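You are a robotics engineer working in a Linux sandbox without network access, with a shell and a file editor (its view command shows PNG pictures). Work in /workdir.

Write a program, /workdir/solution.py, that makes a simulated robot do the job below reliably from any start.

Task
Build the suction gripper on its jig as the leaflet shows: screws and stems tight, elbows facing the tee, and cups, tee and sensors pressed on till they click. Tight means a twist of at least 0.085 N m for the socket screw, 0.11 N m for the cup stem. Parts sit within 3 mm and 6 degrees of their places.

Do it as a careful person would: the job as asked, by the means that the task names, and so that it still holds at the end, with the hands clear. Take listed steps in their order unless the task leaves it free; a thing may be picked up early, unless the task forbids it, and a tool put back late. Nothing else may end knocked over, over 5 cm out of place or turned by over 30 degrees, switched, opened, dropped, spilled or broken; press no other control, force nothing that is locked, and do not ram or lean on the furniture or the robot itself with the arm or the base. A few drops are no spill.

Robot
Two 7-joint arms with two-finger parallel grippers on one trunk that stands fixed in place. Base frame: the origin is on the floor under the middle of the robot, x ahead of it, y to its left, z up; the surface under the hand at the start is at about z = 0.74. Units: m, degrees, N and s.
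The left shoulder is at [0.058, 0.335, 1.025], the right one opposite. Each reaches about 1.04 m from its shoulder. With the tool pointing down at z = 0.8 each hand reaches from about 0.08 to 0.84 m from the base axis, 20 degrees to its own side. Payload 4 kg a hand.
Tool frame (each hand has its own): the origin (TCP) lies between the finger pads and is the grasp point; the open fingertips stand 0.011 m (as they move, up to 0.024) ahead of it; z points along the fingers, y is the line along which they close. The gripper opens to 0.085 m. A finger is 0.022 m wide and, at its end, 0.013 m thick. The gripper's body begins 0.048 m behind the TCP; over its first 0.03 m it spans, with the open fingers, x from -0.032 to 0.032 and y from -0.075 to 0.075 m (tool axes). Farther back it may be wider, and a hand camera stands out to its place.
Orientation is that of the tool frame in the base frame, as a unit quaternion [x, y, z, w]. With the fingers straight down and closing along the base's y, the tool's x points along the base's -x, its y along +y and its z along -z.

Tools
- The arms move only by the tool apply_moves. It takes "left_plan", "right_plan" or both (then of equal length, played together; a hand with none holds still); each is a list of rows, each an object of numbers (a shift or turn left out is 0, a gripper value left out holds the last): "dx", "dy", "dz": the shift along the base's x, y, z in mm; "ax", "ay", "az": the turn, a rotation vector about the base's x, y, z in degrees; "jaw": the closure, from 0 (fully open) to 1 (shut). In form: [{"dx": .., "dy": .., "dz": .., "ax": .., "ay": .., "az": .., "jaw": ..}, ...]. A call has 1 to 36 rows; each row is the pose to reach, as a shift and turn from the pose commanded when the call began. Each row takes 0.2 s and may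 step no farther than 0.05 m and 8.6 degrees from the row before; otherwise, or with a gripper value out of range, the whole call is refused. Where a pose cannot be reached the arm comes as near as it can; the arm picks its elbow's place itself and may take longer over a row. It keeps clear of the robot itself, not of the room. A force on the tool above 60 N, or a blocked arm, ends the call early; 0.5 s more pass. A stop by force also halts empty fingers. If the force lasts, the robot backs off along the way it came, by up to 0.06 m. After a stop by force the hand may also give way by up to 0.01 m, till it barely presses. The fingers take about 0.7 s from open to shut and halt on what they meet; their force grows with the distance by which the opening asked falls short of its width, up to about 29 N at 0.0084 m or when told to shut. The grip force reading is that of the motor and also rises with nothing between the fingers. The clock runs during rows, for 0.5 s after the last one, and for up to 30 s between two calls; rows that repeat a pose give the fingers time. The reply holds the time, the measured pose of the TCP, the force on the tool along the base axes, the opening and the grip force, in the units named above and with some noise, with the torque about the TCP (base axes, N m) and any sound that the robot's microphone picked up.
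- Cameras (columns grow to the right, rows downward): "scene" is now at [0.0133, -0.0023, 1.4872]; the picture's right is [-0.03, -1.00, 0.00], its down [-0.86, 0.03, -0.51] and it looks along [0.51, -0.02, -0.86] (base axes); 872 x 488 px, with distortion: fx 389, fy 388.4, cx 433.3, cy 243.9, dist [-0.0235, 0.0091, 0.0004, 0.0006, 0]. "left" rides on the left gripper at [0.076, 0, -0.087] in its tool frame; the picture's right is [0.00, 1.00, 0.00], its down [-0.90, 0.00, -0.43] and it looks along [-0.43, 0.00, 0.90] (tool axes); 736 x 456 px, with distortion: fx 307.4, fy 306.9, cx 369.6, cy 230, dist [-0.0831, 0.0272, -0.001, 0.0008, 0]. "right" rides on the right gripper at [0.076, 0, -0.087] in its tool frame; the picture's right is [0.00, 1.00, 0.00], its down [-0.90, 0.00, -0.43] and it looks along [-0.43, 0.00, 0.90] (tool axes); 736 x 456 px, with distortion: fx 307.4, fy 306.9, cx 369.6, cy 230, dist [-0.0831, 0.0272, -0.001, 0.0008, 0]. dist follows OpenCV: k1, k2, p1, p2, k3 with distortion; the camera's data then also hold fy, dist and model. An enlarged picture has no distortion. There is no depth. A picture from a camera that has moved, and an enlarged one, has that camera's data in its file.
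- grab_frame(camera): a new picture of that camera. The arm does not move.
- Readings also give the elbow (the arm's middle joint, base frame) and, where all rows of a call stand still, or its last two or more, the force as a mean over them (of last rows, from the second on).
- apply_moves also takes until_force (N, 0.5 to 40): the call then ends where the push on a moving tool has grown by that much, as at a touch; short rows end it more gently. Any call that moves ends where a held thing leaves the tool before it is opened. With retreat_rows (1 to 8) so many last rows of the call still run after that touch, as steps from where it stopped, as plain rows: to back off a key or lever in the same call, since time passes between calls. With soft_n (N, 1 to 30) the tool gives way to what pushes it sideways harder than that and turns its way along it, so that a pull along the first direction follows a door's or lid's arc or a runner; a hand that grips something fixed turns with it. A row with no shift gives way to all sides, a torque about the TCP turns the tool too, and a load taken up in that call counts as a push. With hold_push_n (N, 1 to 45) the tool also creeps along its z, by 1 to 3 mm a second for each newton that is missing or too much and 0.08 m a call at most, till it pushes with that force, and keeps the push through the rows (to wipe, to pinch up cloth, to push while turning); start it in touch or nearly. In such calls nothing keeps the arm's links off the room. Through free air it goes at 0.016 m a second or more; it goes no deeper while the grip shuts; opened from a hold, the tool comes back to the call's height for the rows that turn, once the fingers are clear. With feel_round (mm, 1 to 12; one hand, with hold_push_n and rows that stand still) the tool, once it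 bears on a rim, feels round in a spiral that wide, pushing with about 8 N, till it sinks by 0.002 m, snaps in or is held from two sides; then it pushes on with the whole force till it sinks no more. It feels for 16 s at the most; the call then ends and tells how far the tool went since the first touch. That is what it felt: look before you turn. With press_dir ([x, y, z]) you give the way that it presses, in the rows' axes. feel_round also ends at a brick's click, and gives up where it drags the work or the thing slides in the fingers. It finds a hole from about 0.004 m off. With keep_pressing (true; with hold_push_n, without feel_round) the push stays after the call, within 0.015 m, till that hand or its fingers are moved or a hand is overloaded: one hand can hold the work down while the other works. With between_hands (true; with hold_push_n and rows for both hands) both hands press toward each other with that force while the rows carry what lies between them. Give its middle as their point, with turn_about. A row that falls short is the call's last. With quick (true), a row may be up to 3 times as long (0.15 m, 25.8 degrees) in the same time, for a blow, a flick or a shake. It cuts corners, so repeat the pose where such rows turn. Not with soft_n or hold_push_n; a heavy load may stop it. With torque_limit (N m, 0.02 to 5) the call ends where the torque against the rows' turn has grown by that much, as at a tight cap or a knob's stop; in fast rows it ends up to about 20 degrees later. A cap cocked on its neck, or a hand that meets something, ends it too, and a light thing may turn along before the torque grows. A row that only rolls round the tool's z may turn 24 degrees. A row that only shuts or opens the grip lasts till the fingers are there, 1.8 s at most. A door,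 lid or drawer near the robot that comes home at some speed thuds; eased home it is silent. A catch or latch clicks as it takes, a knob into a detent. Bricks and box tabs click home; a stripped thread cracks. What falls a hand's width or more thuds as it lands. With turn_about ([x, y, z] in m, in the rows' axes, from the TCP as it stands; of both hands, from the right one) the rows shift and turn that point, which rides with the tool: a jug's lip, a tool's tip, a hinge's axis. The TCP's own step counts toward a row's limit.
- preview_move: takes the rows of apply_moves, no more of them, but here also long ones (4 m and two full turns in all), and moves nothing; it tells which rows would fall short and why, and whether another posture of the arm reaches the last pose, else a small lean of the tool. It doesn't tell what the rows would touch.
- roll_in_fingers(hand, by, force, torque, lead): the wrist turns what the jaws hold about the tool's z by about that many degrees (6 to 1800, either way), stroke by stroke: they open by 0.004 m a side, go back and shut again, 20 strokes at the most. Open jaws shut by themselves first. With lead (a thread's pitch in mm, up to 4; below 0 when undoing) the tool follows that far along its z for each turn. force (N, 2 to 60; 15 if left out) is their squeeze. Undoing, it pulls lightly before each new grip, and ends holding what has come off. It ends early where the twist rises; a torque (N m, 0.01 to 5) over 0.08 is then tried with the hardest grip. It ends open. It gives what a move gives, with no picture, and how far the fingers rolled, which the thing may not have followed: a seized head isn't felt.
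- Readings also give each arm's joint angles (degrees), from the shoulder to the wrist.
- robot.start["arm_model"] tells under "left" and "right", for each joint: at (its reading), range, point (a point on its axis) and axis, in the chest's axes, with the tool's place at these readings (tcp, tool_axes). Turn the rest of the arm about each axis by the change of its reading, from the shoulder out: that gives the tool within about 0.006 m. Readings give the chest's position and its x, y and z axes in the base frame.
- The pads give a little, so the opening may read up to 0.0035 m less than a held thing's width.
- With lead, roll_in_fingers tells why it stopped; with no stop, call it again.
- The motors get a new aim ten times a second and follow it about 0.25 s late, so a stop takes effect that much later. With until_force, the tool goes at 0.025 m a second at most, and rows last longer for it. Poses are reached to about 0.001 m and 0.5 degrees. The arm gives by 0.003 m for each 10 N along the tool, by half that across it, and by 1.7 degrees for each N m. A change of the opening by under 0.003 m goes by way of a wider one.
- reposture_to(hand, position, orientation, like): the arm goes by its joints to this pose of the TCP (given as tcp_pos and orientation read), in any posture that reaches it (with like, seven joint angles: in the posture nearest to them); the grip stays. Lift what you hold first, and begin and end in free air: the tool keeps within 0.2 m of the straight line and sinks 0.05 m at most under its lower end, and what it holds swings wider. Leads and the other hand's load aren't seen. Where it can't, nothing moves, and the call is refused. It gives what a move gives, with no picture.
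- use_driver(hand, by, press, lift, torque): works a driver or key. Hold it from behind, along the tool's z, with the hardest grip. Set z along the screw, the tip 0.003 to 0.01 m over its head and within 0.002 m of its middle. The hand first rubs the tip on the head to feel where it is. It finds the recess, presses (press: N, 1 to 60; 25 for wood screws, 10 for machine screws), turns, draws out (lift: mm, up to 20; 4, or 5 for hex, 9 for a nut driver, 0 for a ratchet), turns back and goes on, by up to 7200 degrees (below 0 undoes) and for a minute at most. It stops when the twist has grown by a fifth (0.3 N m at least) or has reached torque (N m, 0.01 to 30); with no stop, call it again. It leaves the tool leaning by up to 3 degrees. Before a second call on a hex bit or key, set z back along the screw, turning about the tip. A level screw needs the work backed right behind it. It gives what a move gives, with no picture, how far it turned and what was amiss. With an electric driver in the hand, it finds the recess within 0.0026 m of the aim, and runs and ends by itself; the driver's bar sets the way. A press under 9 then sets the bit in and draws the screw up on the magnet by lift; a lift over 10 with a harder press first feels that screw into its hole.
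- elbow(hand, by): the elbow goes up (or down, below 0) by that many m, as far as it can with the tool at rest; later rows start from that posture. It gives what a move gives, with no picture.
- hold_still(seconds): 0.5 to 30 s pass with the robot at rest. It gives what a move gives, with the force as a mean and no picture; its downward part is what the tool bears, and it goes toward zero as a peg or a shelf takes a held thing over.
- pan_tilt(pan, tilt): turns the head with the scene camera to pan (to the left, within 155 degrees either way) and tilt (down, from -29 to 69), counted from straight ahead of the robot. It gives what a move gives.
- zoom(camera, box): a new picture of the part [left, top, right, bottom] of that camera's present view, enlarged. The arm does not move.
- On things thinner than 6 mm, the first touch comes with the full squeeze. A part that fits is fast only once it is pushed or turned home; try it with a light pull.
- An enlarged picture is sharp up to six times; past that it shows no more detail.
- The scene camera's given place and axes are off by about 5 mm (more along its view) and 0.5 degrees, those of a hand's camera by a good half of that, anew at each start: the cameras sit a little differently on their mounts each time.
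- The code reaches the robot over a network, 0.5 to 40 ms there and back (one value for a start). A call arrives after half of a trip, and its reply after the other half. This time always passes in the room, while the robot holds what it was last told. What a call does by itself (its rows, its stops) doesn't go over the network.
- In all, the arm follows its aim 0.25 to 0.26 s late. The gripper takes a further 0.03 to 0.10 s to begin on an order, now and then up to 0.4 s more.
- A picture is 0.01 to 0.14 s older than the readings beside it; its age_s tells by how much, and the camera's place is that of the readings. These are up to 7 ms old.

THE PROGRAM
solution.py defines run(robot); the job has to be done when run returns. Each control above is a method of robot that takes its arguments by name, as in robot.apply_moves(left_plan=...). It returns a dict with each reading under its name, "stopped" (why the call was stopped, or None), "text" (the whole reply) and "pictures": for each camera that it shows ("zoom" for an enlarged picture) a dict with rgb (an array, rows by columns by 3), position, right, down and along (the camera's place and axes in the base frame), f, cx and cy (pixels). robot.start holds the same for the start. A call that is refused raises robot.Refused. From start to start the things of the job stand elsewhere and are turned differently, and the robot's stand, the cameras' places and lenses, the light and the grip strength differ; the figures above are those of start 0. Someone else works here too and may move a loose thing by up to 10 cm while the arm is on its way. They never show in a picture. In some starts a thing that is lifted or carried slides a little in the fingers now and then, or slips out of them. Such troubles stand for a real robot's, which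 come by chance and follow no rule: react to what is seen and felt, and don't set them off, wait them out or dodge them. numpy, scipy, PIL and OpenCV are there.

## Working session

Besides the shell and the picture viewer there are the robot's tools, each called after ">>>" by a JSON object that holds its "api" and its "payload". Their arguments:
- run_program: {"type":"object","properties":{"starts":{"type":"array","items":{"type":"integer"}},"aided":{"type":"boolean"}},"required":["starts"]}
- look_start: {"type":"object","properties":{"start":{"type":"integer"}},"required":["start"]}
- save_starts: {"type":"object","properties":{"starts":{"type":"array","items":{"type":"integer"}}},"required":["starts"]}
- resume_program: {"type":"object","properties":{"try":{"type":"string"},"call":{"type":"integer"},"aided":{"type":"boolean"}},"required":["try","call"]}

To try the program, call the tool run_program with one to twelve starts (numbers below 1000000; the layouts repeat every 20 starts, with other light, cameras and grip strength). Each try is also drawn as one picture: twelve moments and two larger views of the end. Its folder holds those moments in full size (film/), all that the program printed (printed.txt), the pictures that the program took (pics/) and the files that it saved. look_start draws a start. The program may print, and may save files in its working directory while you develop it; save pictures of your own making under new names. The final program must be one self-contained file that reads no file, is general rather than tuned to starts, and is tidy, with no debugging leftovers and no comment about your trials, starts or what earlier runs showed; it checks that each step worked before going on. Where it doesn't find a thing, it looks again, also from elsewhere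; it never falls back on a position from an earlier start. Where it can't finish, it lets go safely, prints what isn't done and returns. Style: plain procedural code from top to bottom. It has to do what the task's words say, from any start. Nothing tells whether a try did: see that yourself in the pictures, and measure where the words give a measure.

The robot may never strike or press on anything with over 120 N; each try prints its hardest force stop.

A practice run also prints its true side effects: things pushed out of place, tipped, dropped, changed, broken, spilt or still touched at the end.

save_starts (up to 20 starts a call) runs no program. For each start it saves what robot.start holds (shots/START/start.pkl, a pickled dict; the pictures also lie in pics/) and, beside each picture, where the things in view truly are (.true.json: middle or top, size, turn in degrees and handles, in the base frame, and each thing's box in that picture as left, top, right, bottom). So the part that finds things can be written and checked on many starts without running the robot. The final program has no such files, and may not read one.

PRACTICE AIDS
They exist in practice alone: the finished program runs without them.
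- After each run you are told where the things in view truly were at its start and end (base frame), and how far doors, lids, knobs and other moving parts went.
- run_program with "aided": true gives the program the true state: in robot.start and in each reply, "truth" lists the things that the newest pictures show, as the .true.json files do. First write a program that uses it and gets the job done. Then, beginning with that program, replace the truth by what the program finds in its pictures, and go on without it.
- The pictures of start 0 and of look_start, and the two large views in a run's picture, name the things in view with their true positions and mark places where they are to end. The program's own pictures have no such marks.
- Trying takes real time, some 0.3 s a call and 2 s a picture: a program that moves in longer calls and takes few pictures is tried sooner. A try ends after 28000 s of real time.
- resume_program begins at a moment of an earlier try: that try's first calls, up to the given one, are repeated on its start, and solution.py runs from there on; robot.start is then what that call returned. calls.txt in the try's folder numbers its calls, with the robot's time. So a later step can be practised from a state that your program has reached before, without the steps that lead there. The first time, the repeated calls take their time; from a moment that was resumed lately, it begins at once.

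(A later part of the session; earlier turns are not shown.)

```bash
cd /workdir && wc -l src/*.py dev/*.py && cat dev/mk.sh dev/hooks.py dev/main.py
```

```text
   223 src/a_geometry.py
   168 src/b_parts.py
   165 src/c_vision.py
   270 src/d_arms.py
   219 src/e_survey.py
   138 src/f_grips.py
   188 src/g_handling.py
   250 src/h_building.py
    63 src/z_run.py
    12 dev/an1.py
    49 dev/an2.py
    66 dev/an3.py
    26 dev/an4.py
    29 dev/an5.py
    32 dev/an6.py
    14 dev/an7.py
     8 dev/an8.py
     6 dev/an9.py
    52 dev/base.py
     6 dev/ed.py
    30 dev/ev.py
    84 dev/fit.py
    74 dev/hooks.py
    40 dev/lib.py
     7 dev/main.py
    11 dev/mont.py
    53 dev/p18.py
    42 dev/probe.py
    46 dev/refine.py
     8 dev/show.py
    33 dev/t1.py
     8 dev/t2.py
     6 dev/t3.py
  2426 total
#!/bin/sh
cd /workdir; cat $(ls src/[a-z]_*.py) dev/hooks.py ${1:-dev/main.py} > solution.py; python3 -m py_compile solution.py

# ---- dev hooks
import pickle,sys,time,traceback
OUT=open('out.txt','w',buffering=1); DEPTH=[0]; NPIC=[0]; CAP=[1900]; TAG=['']
def desc(T): return '(%.1f %.1f %.1f y%.1f l%.1f)'%(*T[:3,3],heading(T[:3,0]),lean(T))
def short(v):
    if isinstance(v,np.ndarray): return desc(v) if v.shape==(4,4) else str(np.round(v,1).tolist()) if v.size<8 else 'arr'
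    if isinstance(v,(float,np.floating)): return '%.2f'%v
    if isinstance(v,dict): return 'pic%d'%v['n'] if 'n' in v else '.'
    if isinstance(v,(list,tuple)): return '['+' '.join(short(x) for x in v[:6])+']'
    return str(v)
def log(*a): print('%6.1f'%STATE.get('reading',{}).get('clock',0),' '*DEPTH[0]+' '.join(x if isinstance(x,str) else short(x) for x in a),file=OUT)
_photo=photo; _act=act; NCALL=[0]
def act(control,**kw):
    r=_act(control,**kw); NCALL[0]+=1
    if r.get('clock',0)>CAP[0]: raise RuntimeError('dev time cap')
    if control=='zoom': STATE['raw']=camera_pose(r['pictures']['zoom'])
    if 'truth' in r and control in('zoom','grab_frame'): STATE['truth']=r['truth']
    heard=[l for l in r['text'].splitlines() if 'heard' in l]
    if control!='zoom' and (r['stopped'] or heard or 'hold_push_n' in kw):
        h=kw.get('hand') or ('left' if 'left_plan' in kw else 'right')
        log('! #%d'%NCALL[0],h,measured(h),'F',reading(h,'wrist_force'),'op',opening(h),*heard,str(r['stopped'] or '').replace('the force on the tool changed by as much as was asked','force').replace('; the commanded pose is now the measured','')[:110],str({k:round(float(v),1) for k,v in kw.items() if k in('hold_push_n','feel_round')} or ''))
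    return r
def photo(camera,point=None,span=None):
    p=_photo(camera,point,span)
    q={k:v for k,v in p.items() if k!='rgb'}; q['png']=cv2.imencode('.jpg',p['rgb'],[cv2.IMWRITE_JPEG_QUALITY,97])[1]
    q.update(raw=STATE['raw'],tag=TAG[0] or sys._getframe(1).f_code.co_name,point=point,truth=STATE.get('truth'),reading={k:v for k,v in STATE['reading'].items() if k not in('pictures','truth','text')},mount=MOUNTS[camera].copy(),
      things=dict(THINGS),load=dict(LOAD),built=list(BUILT),assembly=STATE.get('assembly'),n=NPIC[0],call=NCALL[0])
    with open('pics.pkl','ab') as f: pickle.dump(q,f)
    p['n']=NPIC[0]; NPIC[0]+=1
    return p
def truth_near(name,point):
    word={'dowel':'pin'}.get(kind_of(name),kind_of(name))
    c=[t for t in STATE.get('truth') or [] if t['name'].endswith(word)]
    if not c: return ''
    t=min(c,key=lambda t:norm(np.array(t['centre'])*1000-point))
    return 'TRUE %s y%s t%s'%(short(np.array(t['centre'])*1000-point),t['yaw'],t['tilt'])
def traced(fname,enter=True,after=None):
    f=globals()[fname]
    def g(*a,**k):
        if enter: log('>',fname,'#%d'%NCALL[0],*a)
        DEPTH[0]+=1; t=time.process_time()
        try: r=f(*a,**k)
        finally: DEPTH[0]-=1
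        t=time.process_time()-t
        log('<',fname,*(() if enter else a[:3]),'=',r,*(after(r,*a) if after else ()),'%.0fs'%t if t>2 else '')
        return r
    globals()[fname]=g
def _mid(name,T): return carried(T,middle(SHAPES[kind_of(name)]))
def _where(name): return (THINGS[name],truth_near(name,BODIES[name]['centre'])) if name in THINGS else ()
for n in 'survey build_in search hand_over set_down insert tighten run_down'.split(): traced(n)
for n in 'calibrate find_fixture measure_fixture choose_grip pick carry is_fast start_thread press_till_click inspect sight_assembly askew pinch'.split(): traced(n,False)
traced('look',False,lambda r,h,n:_where(n)); traced('examine',True,lambda r,n,*a:_where(n))
traced('find_loose_parts',False,lambda r,p:[x for n in THINGS if n not in TRAY_SLOTS for x in ('\n          ',n,THINGS[n])])
traced('measure_load',False,lambda r,p:(LOAD['pose'],'prior',LOAD['prior'],truth_near(LOAD['name'],_mid(LOAD['name'],load_pose()))))
traced('seen_on_assembly',False,lambda r,p,n:('seat',seat_of(n),truth_near(n,_mid(n,seat_of(n)))))
traced('push_down',False,lambda r,*a:('foot',load_pose()))
_twist=twist
def twist(h,a):
    r=_twist(h,a); log('twist',r,'yaw',tool_yaw(tool(h)),'op',opening(h)); return r
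_fitted=fitted; _best=best_match; _sight=sightings
def fitted(pictures,*a,**k):
    r=_fitted(pictures,*a,**k)
    who=sys._getframe(1).f_code.co_name
    if who!='fitted_part' or sys._getframe(2).f_code.co_name in('examine','<listcomp>'): log('  fit',who,pictures,'share',r[1])
    return r
def best_match(*a,**k):
    r=_best(*a,**k); who=sys._getframe(1).f_code.co_name
    if who in('look','seen_on_assembly'): log('  fit match',who,r[1])
    return r
def sightings(kind,pictures,*a,**k):
    r=_sight(kind,pictures,*a,**k)
    if sys._getframe(1).f_code.co_name!='find_loose_parts': log('  sightings',pictures,*[x for s,f,_ in r for x in (s,f)])
    return r

_run=run
def run(robot):
    try: _run(robot)
    except Exception:
        traceback.print_exc(file=OUT); print("STOPPED BY", repr(sys.exc_info()[1]))
    log('end', *BUILT)
```

```bash
cd /workdir && cat src/a_geometry.py src/b_parts.py
```

```text
"""Builds the suction gripper on its jig, in the order of the leaflet.

Lengths are in mm, angles in degrees, and a pose is a 4 x 4 matrix in the base frame.
A part's own frame has its origin in the middle of its foot and z up, as it sits when built in.
"""
import collections
import functools
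import itertools

import cv2
import numpy as np
from scipy import ndimage
from scipy.spatial.transform import Rotation

inv = np.linalg.inv
norm = np.linalg.norm


# ---------------------------------------------------------------- poses

def pose(x=0.0, y=0.0, z=0.0, yaw=0.0, pitch=0.0, roll=0.0):
    result = np.eye(4)
    result[:3, :3] = Rotation.from_euler("ZYX", [yaw, pitch, roll], degrees=True).as_matrix()
    result[:3, 3] = x, y, z
    return result


def nudged(start, shift=(0, 0, 0), turn=(0, 0, 0)):
    """The pose shifted, and turned about its own origin, both along the outer axes."""
    result = start.copy()
    result[:3, :3] = Rotation.from_rotvec(np.radians(turn)).as_matrix() @ start[:3, :3]
    result[:3, 3] += shift
    return result


def at_height(start, z):
    return nudged(start, (0, 0, z - start[2, 3]))


def turn_between(start, end):
    return np.degrees(Rotation.from_matrix(end[:3, :3] @ start[:3, :3].T).as_rotvec())


def carried(frame, points):
    return np.asarray(points, float) @ frame[:3, :3].T + frame[:3, 3]


def unit(vectors):
    return vectors / np.maximum(norm(vectors, axis=-1, keepdims=True), 1e-9)


def heading(vector):
    return np.degrees(np.arctan2(vector[1], vector[0]))


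def angle_between(a, b):
    return np.degrees(np.arccos(np.clip(unit(np.asarray(a, float)) @ unit(np.asarray(b, float)), -1, 1)))


def lean(frame):
    return angle_between(frame[:3, 2], (0, 0, 1))


def wrapped(angle, period=360.0):
    return (angle + period / 2) % period - period / 2


# ---------------------------------------------------------------- shapes
# A shape is a set of convex bodies: "planes" bound them, "skin" holds points on them
# (place, normal, colour) and "edges" holds points on their edges (place, direction,
# the normals of the two faces, and whether the edge shows only as an outline).

SIDES = 20
PLAIN, DARK, RED, GREEN, BLUE, BRASS, ORANGE = range(7)
NOTHING = dict(planes=np.zeros((0, SIDES + 2, 4)), edges=np.zeros((0, 13)), skin=np.zeros((0, 7)),
               corners=np.zeros((0, 3)))


def spaced(a, b, step):
    count = max(int(norm(np.subtract(b, a)) / step + 0.5), 1)
    return a + np.outer((np.arange(count) + 0.5) / count, np.subtract(b, a))


def around(count, radius, z):
    angles = np.arange(count) * 2 * np.pi / count
    return np.c_[radius * np.cos(angles), radius * np.sin(angles), np.full(count, z)]


def rows_of(*columns):
    count = max(len(column) for column in columns if np.ndim(column) == 2)
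    return np.hstack([np.broadcast_to(column, (count, np.shape(column)[-1])) for column in columns])


def bounds(lower, upper):
    sides = unit(np.cross(np.roll(lower, -1, 0) - lower, upper - lower))
    planes = np.vstack([np.c_[sides, (sides * lower).sum(1)], [0, 0, -1, -lower[0, 2]], [0, 0, 1, upper[0, 2]]])
    return np.pad(planes, ((0, SIDES - len(lower)), (0, 0)), mode="edge")


def prism(lower, upper, colour=PLAIN):
    """The body between two level polygons."""
    planes = bounds(lower, upper)
    step = np.clip(np.ptp(np.vstack([lower, upper]), axis=0).max() / 50, 0.8, 4.0)
    edges, skin = [], []
    for i in range(len(lower)):
        j = (i + 1) % len(lower)
        for a, b, other in ((lower[i], lower[j], (0, 0, -1)), (upper[i], upper[j], (0, 0, 1)),
                            (lower[j], upper[j], planes[j, :3])):
            edges.append(rows_of(spaced(a, b, step), unit(b - a), planes[i, :3], other, [0]))
        for a, b in zip(spaced(lower[i], lower[j], 4 * step), spaced(upper[i], upper[j], 4 * step)):
            skin.append(rows_of(spaced(a, b, 4 * step), planes[i, :3], [colour]))
            for rim, level, facing in ((a, lower, -1), (b, upper, 1)):
                skin.append(rows_of([0.7 * rim + 0.3 * level.mean(0)], (0, 0, facing), [colour]))
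    return dict(planes=planes[None], edges=np.vstack(edges), skin=np.vstack(skin), corners=np.vstack([lower, upper]))


def box(x0, x1, y0, y1, z0, z1, colour=PLAIN):
    corners = np.array([[x0, y0], [x1, y0], [x1, y1], [x0, y1]], float)
    return prism(rows_of(corners, [z0]), rows_of(corners, [z1]), colour)


def turned(*profile, step=0.8):
    """A round body from its profile, foot first: (radius, height), with a colour wherever a new one begins."""
    points = np.array([point[:2] for point in profile], float)
    normals = np.vstack([(0, -1), unit(np.diff(points, axis=0))[:, ::-1] * (1, -1), (0, 1)])
    planes, edges, skin, corners, colour = [], [], [], [], PLAIN
    for i, (radius, z) in enumerate(points):
        count = int(2 * np.pi * radius / step)
        soft = normals[i] @ normals[i + 1] > 0.5 and not (i and len(profile[i]) > 2)
        colour = profile[i][2] if len(profile[i]) > 2 else colour
        edges.append(rows_of(around(count, radius, z), np.cross((0, 0, 1), around(count, 1, 0)),
                             around(count, *normals[i]), around(count, *normals[i + 1]), [soft]))
        corners.append(around(8, radius, z))
        if i in (0, len(points) - 1):
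            skin.append(rows_of(around(12, 0.8 * radius, z), (0, 0, 1 if i else -1), [colour]))
        if i + 1 < len(points) and points[i + 1, 1] > z:
            planes.append(bounds(around(SIDES, radius, z), around(SIDES, *points[i + 1])))
            faces = around(96, *normals[i + 1])[1::2]
            slope = unit(points[i + 1] - points[i])
            for point in spaced(points[i], points[i + 1], step):
                edges.append(rows_of(around(48, *point), around(48, *slope), faces, np.roll(faces, 1, 0), [1]))
            for point in spaced(points[i], points[i + 1], 4 * step):
                skin.append(rows_of(around(12, *point), around(12, *normals[i + 1]), [colour]))
    return dict(planes=np.array(planes), edges=np.vstack(edges), skin=np.vstack(skin), corners=np.vstack(corners))


def circle(x, y, z, radius, facing=1, step=1.0):
    """The rim of a hole, or a mark, on a face that looks up (1) or down (-1)."""
    count = int(2 * np.pi * radius / step)
    return dict(NOTHING, edges=rows_of(around(count, radius, z) + (x, y, 0), np.cross((0, 0, 1), around(count, 1, 0)),
                                       (0, 0, facing), (0, 0, facing), [0]))


def lines(facing, step, *ends):
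    """Straight marks that show from the side that they face."""
    return dict(NOTHING, edges=np.vstack([rows_of(spaced(a, b, step), unit(np.subtract(b, a)), facing, facing, [0])
                                          for a, b in ends]))


def joined(*shapes):
    return {key: np.concatenate([shape[key] for shape in (NOTHING, *shapes)]) for key in NOTHING}


def placed(shape, frame):
    turn, shift = frame[:3, :3].T, frame[:3, 3]
    normals = shape["planes"][..., :3] @ turn
    edges, skin = shape["edges"], shape["skin"]
    return dict(planes=np.dstack([normals, shape["planes"][..., 3] + normals @ shift]),
                edges=np.c_[edges[:, :3] @ turn + shift, (edges[:, 3:12].reshape(-1, 3) @ turn).reshape(-1, 9),
                            edges[:, 12]],
                skin=np.c_[skin[:, :3] @ turn + shift, skin[:, 3:6] @ turn, skin[:, 6]],
                corners=shape["corners"] @ turn + shift)


def in_sight(points, eye, planes):
    """Tells for each point whether no body stands between it and the eye."""
    if not len(planes) or not len(points):
        return np.ones(len(points), bool)
    flat = planes.reshape(-1, 4).astype(np.float32)
    at_point = points.astype(np.float32) @ flat[:, :3].T - flat[:, 3] + 0.2
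    at_eye = flat[:, :3] @ eye.astype(np.float32) - flat[:, 3]
    fall = at_point - at_eye
    crossing = at_point / np.where(fall == 0, np.float32(1e-6), fall)
    shape = (len(points), *planes.shape[:2])
    enters = np.where(fall > 0, crossing, np.float32(0)).reshape(shape).max(2)
    leaves = np.where(fall <= 0, crossing, np.float32(1)).reshape(shape).min(2)
    return ~(np.maximum(enters, 0) < np.minimum(leaves, 1)).any(1)


def outline(shape, frame, eye, screen=NOTHING, most=500):
    """The shape's edges that the eye can see when it stands at this pose, in the shape's frame."""
    edges = shape["edges"]
    own_eye = carried(inv(frame), eye)
    ray = own_eye - edges[:, :3]
    first, second = (ray * edges[:, 6:9]).sum(1) > 0, (ray * edges[:, 9:12]).sum(1) > 0
    edges = thinned(edges[np.where(edges[:, 12] > 0, first ^ second, first | second)], most)
    edges = edges[in_sight(edges[:, :3], own_eye, shape["planes"])]
    return edges[in_sight(carried(frame, edges[:, :3]), eye, screen["planes"]), :6]


def thinned(rows, most):
    return rows if len(rows) <= most else rows[np.linspace(0, len(rows) - 1, most).astype(int)]


def gaps(points, planes):
    """How far each point is from the bodies at least; below 0 where it is inside one."""
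    result = np.full(len(points), np.inf)
    points = np.asarray(points, np.float32).T
    for body in planes.astype(np.float32):
        result = np.minimum(result, (body[:, :3] @ points - body[:, 3:]).max(0))
    return result


def middle(shape):
    return (shape["edges"][:, :3].min(0) + shape["edges"][:, :3].max(0)) / 2


def grid(radius, step):
    """Level shifts that fill a disc."""
    ticks = np.arange(-int(radius / step), int(radius / step) + 1) * step
    shifts = np.array(np.meshgrid(ticks, ticks, [0.0])).reshape(3, -1).T
    return shifts[norm(shifts, axis=1) <= radius]



# ---------------------------------------------------------------- the parts and the bench

def both(make):
    return joined(make(-1), make(1))


def sideways(shape, z, yaw=0):
    return placed(shape, pose(z=z, yaw=yaw, pitch=90))


SHAPES = dict(
    block=joined(box(-26, 26, -22, 22, 0, 40), circle(0, 0, 0, 10.3, -1),
                 both(lambda s: joined(circle(18 * s, 0, 40, 3.3), circle(0, 14 * s, 40, 4.4)))),
    dowel=joined(turned((2.9, 0), (3.9, 1.4), (3.9, 22.6), (2.9, 24)),
                 circle(0, 0, 0, 2.9, -1, 0.5), circle(0, 0, 24, 2.9, 1, 0.5)),
    bar=joined(box(-100, 100, -21.8, 21.8, 0, 8, RED),
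               *(circle(s * x, s * y, 8, r, 1, 1.5) for s in (-1, 1) for x, y, r in
                 ((18, 0, 3.5), (0, 14, 4.4), (55, 0, 4.28), (55, 0, 7.8), (87, 0, 4.28))), circle(0, 0, 8, 4.28, 1, 1.5)),
    screw=joined(turned((2.4, 0, DARK), (2.9, 0.8), (2.9, 14), (4.8, 14), (4.8, 19.7), (4.5, 20)),
                 circle(0, 0, 20, 3.1, 1, 0.8)),
    stem=joined(turned((2.8, 0), (4, 1.2), (4, 8)), prism(around(6, 9.75, 8), around(6, 9.75, 20)),
                turned((4.44, 20), (4.44, 48.5), (3.3, 50)), circle(0, 0, 50, 2.9, 1, 0.6)),
    elbow=joined(turned((8.4, 0, DARK), (8.85, 0.5), (8.85, 12.6), (8.5, 13)), circle(0, 0, 13, 4.9), circle(0, 0, 0, 4.9, -1),
                 sideways(turned((5.8, 6, DARK), (5.8, 19.5), (5.95, 19.7, BLUE), (5.95, 22.5)), 6.5)),
    spacer=joined(turned((7.6, 0, BRASS), (7.92, 0.5), (7.92, 9.5), (7.6, 10)), circle(0, 0, 10, 7.6), circle(0, 0, 0, 7.6, -1),
                  circle(0, 0, 10, 5.1), circle(0, 0, 0, 5.1, -1)),
    cup=turned((8, 0, GREEN), (8, 7.6), (7, 8), (9.4, 10.6), (7, 13.5), (10.75, 17.8)),
    tee=joined(turned((2.5, 0), (3.8, 1.2), (3.8, 8), (7, 8, DARK), (7, 35.3), (6.4, 36)), both(lambda s: sideways(
        turned((5.8, 4, DARK), (5.8, 11.9), (5.9, 12, BLUE), (5.9, 14), (3, 14, PLAIN), (3, 30.7)), 25.8, 90 + 90 * s))),
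    sensor=turned((2.9, 0), (3.9, 1.2), (3.9, 7.4), (5.95, 7.4), (5.95, 40.8, ORANGE), (5.95, 52.4), (5.4, 53)),
    jig=joined(box(-94.8, 94.8, -59.8, 59.8, 0, 15), turned((16, 15), (16, 41.6)), box(-8.5, 8.5, -5.8, 5.8, 42, 61.5)),
    tray=box(-105, 105, -80, 80, 0, 15),
    key=joined(turned((9, 0), (9, 34), (4, 34), (4, 86), step=2), box(-12, 12, -40, 40, 85, 105)),
    rest=joined(box(-85, 85, -30, 30, 0, 4), both(lambda s: box(72 * s - 5, 72 * s + 5, -27, 27, 4, 16))),
    leaflet=placed(joined(box(0, 4, -210, 210, 0, 300), box(-0.6, 0, -177, -63, 31, 56, RED),
                          box(-0.3, 0, -174, -66, 9, 78, DARK)), pose(z=4, pitch=30)),
    neighbour=joined(box(-140, 60, -700, -440, 0, 14), box(60, 260, -700, -460, 0, 75)))

# grip: height of the fingertips over the foot; closings: the step between the directions to grip it from;
# period: the turn that leaves it the same; entry, seat: height of its foot over the table where it first meets
# its counterpart, and when home; inside: the depth at which it has found its way in;
# fallen: how it may come to lie, as (tilt, turn about its own axis).
Part = collections.namedtuple("Part", "grip closings period entry seat inside fallen")
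PARTS = dict(
    block=Part(22, 90, 180, 62, 42, 18, ((90, 0), (90, 90), (180, 0))),
    dowel=Part(14.5, 15, 15, 82, 70, 9, ((90, 0),)),
    bar=Part(1.3, 180, 180, 94, 82, 10, ((8, 0), (18, 0), (30, 0), (20, 90))),
    screw=Part(14.5, 15, 15, 90, 76, 5, ((82, 0), (180, 0))),
    stem=Part(28, 15, 15, 90, 82.5, 1.8, ((90, 30), (98, 30))),
    elbow=Part(1.5, 90, 360, 133, 102.5, 4, ((90, 90),)),
    spacer=Part(1.5, 15, 15, 133, 115.5, 4, ((90, 0),)),
    cup=Part(3, 15, 15, 133, 125.5, 1.8, ((80, 0), (180, 0))),
    tee=Part(21, 180, 180, 90, 82, 1.8, ((90, 90),)),
    sensor=Part(34, 15, 15, 90, 82, 1.8, ((90, 0), (180, 0))))
ROUND = ("dowel", "screw", "spacer", "cup", "sensor")
PINS = ("dowel", "screw", "stem", "tee", "sensor")
CLICKING = ("cup", "tee", "sensor")

# length: how far it screws in; strokes: the long turns that run it down; tight: the twist in N m that the job asks for.
Thread = collections.namedtuple("Thread", "length strokes tight")
THREADS = dict(screw=Thread(5.5, 6, 0.085), stem=Thread(3.7, 3, 0.11))

# The leaflet's steps: each part with its seat (x, y, turn) on the assembly.
STEPS = {"block": (0, 0, 0), "dowel 1": (0, -14, 0), "dowel 2": (0, 14, 0), "bar": (0, 0, 0),
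         "screw 1": (-18, 0, 0), "screw 2": (18, 0, 0), "stem 1": (-55, 0, 0), "stem 2": (55, 0, 0),
         "elbow 1": (-55, 0, 0), "elbow 2": (55, 0, 180), "spacer 1": (-55, 0, 0), "spacer 2": (55, 0, 0),
         "cup 1": (-55, 0, 0), "cup 2": (55, 0, 0), "tee": (0, 0, 0), "sensor 1": (-87, 0, 0), "sensor 2": (87, 0, 0)}
TRAY_SLOTS = {"dowel 1": (-82.5, -54, 5), "dowel 2": (-27.5, -54, 5), "screw 1": (-82.5, 0, 5), "screw 2": (-82.5, 54, 5),
              "stem 1": (-27.5, 0, 7), "stem 2": (-27.5, 54, 7), "sensor 1": (27.5, 0, 7), "sensor 2": (27.5, 54, 7),
              "tee": (82, -40, 7, 90), "key": (88, 56, 14)}
TABLE = 740.0

STATE = {}
THINGS = {}
BODIES = {}
BUILT = []
FLAWS = []


def kind_of(name):
    return name.split()[0]


def put(name, frame):
    """Notes where a thing is."""
    body = placed(SHAPES[kind_of(name)], frame)
    centre = carried(frame, middle(SHAPES[kind_of(name)]))
    THINGS[name] = frame
    BODIES[name] = dict(body, centre=centre, radius=norm(body["corners"] - centre, axis=1).max())


def forget(name):
    THINGS.pop(name, None)
    BODIES.pop(name, None)


def seat_of(name, lift=0.0, assembly=None):
    """The part's pose when it is built in, or that far over it."""
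    x, y, yaw = STEPS[name]
    return (STATE["assembly"] if assembly is None else assembly) @ pose(x, y, PARTS[kind_of(name)].seat + lift, yaw)


def note_assembly(frame):
    """Notes where the spigot is and how the parts on it are turned."""
    STATE["assembly"] = pose(*frame[:2, 3], TABLE, heading(frame[:3, 0]))
    put("jig", pose(*frame[:2, 3], TABLE, heading(THINGS["jig"][:3, 0])))
    for name in BUILT:
        put(name, seat_of(name))


def others(point, radius, without=()):
    """The bodies of the things near a point, to hide what lies behind them."""
    return dict(NOTHING, planes=np.concatenate([NOTHING["planes"]] + [
        body["planes"] for name, body in BODIES.items()
        if name not in without and norm(body["centre"] - point) < radius + body["radius"]]))


def distance(shape, frame, body):
    points = carried(frame, thinned(shape["edges"], 700)[:, :3])
    return min(gaps(points, body["planes"]).min(),
               gaps(carried(inv(frame), thinned(body["edges"], 500)[:, :3]), shape["planes"]).min())


def clearance(shape, frame, without=(), enough=12.0):
    """How near the shape at this pose comes to the table or to a thing on it, up to enough."""
    bodies = [body for name, body in BODIES.items() if name not in without]
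    rough = gaps(carried(inv(frame), [body["centre"] for body in bodies]), shape["planes"])
    least = min(carried(frame, shape["corners"])[:, 2].min() - TABLE, enough)
    for body, apart in zip(bodies, rough):
        if apart - body["radius"] < least:
            least = min(least, distance(shape, frame, body))
    return least


def resting(kind, point, yaw=0, tilt=0, spin=0):
    """The part's pose when it lies like that with its middle over a point of a level surface."""
    frame = pose(yaw=yaw, pitch=tilt) @ pose(yaw=spin)
    centre = carried(frame, middle(SHAPES[kind]))
    return nudged(frame, np.subtract(point, (*centre[:2], carried(frame, SHAPES[kind]["corners"])[:, 2].min())))


def ways_to_rest(kind, step, fallen=True):
    """All poses that the part can have on a level surface, with its middle over the origin."""
    upright = 1 if kind in ROUND else 60 if kind == "stem" else PARTS[kind].period
    ways = [(0, 0), *PARTS[kind].fallen] if fallen else [(0, 0)]
    return [resting(kind, (0, 0, 0), yaw, tilt, spin) for tilt, spin in ways
            for yaw in np.arange(0, 360 if tilt % 180 else upright, step)]


def free_places(kind, points):
    """The places over and under these points where such a part may have come to rest."""
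    points = points * (1, 1, 0) + (0, 0, TABLE)
    planes = others(points.mean(0), np.ptp(points, axis=0).max() + 100)["planes"]
    levels = {0, 15} | {PARTS[name].seat + height for name, height in (("block", 40), ("bar", 8)) if name in BUILT}
    places = []
    for level in sorted(levels):
        flat = points + (0, 0, level)
        flat = flat[gaps(flat - (0, 0, 2), planes) < 0] if level else flat
        places.append(flat[gaps(flat + (0, 0, 5), planes) > 0.5])
    if kind == "bar":
        places.append(points + (0, 0, 16))
    for name, slot in TRAY_SLOTS.items():
        place = carried(THINGS["tray"], [slot[:3]])
        if kind_of(name) == kind and name not in THINGS and norm((points - place)[:, :2], axis=1).min() < 5:
            places.append(place + grid(2, 1))
    return np.vstack(places)
```

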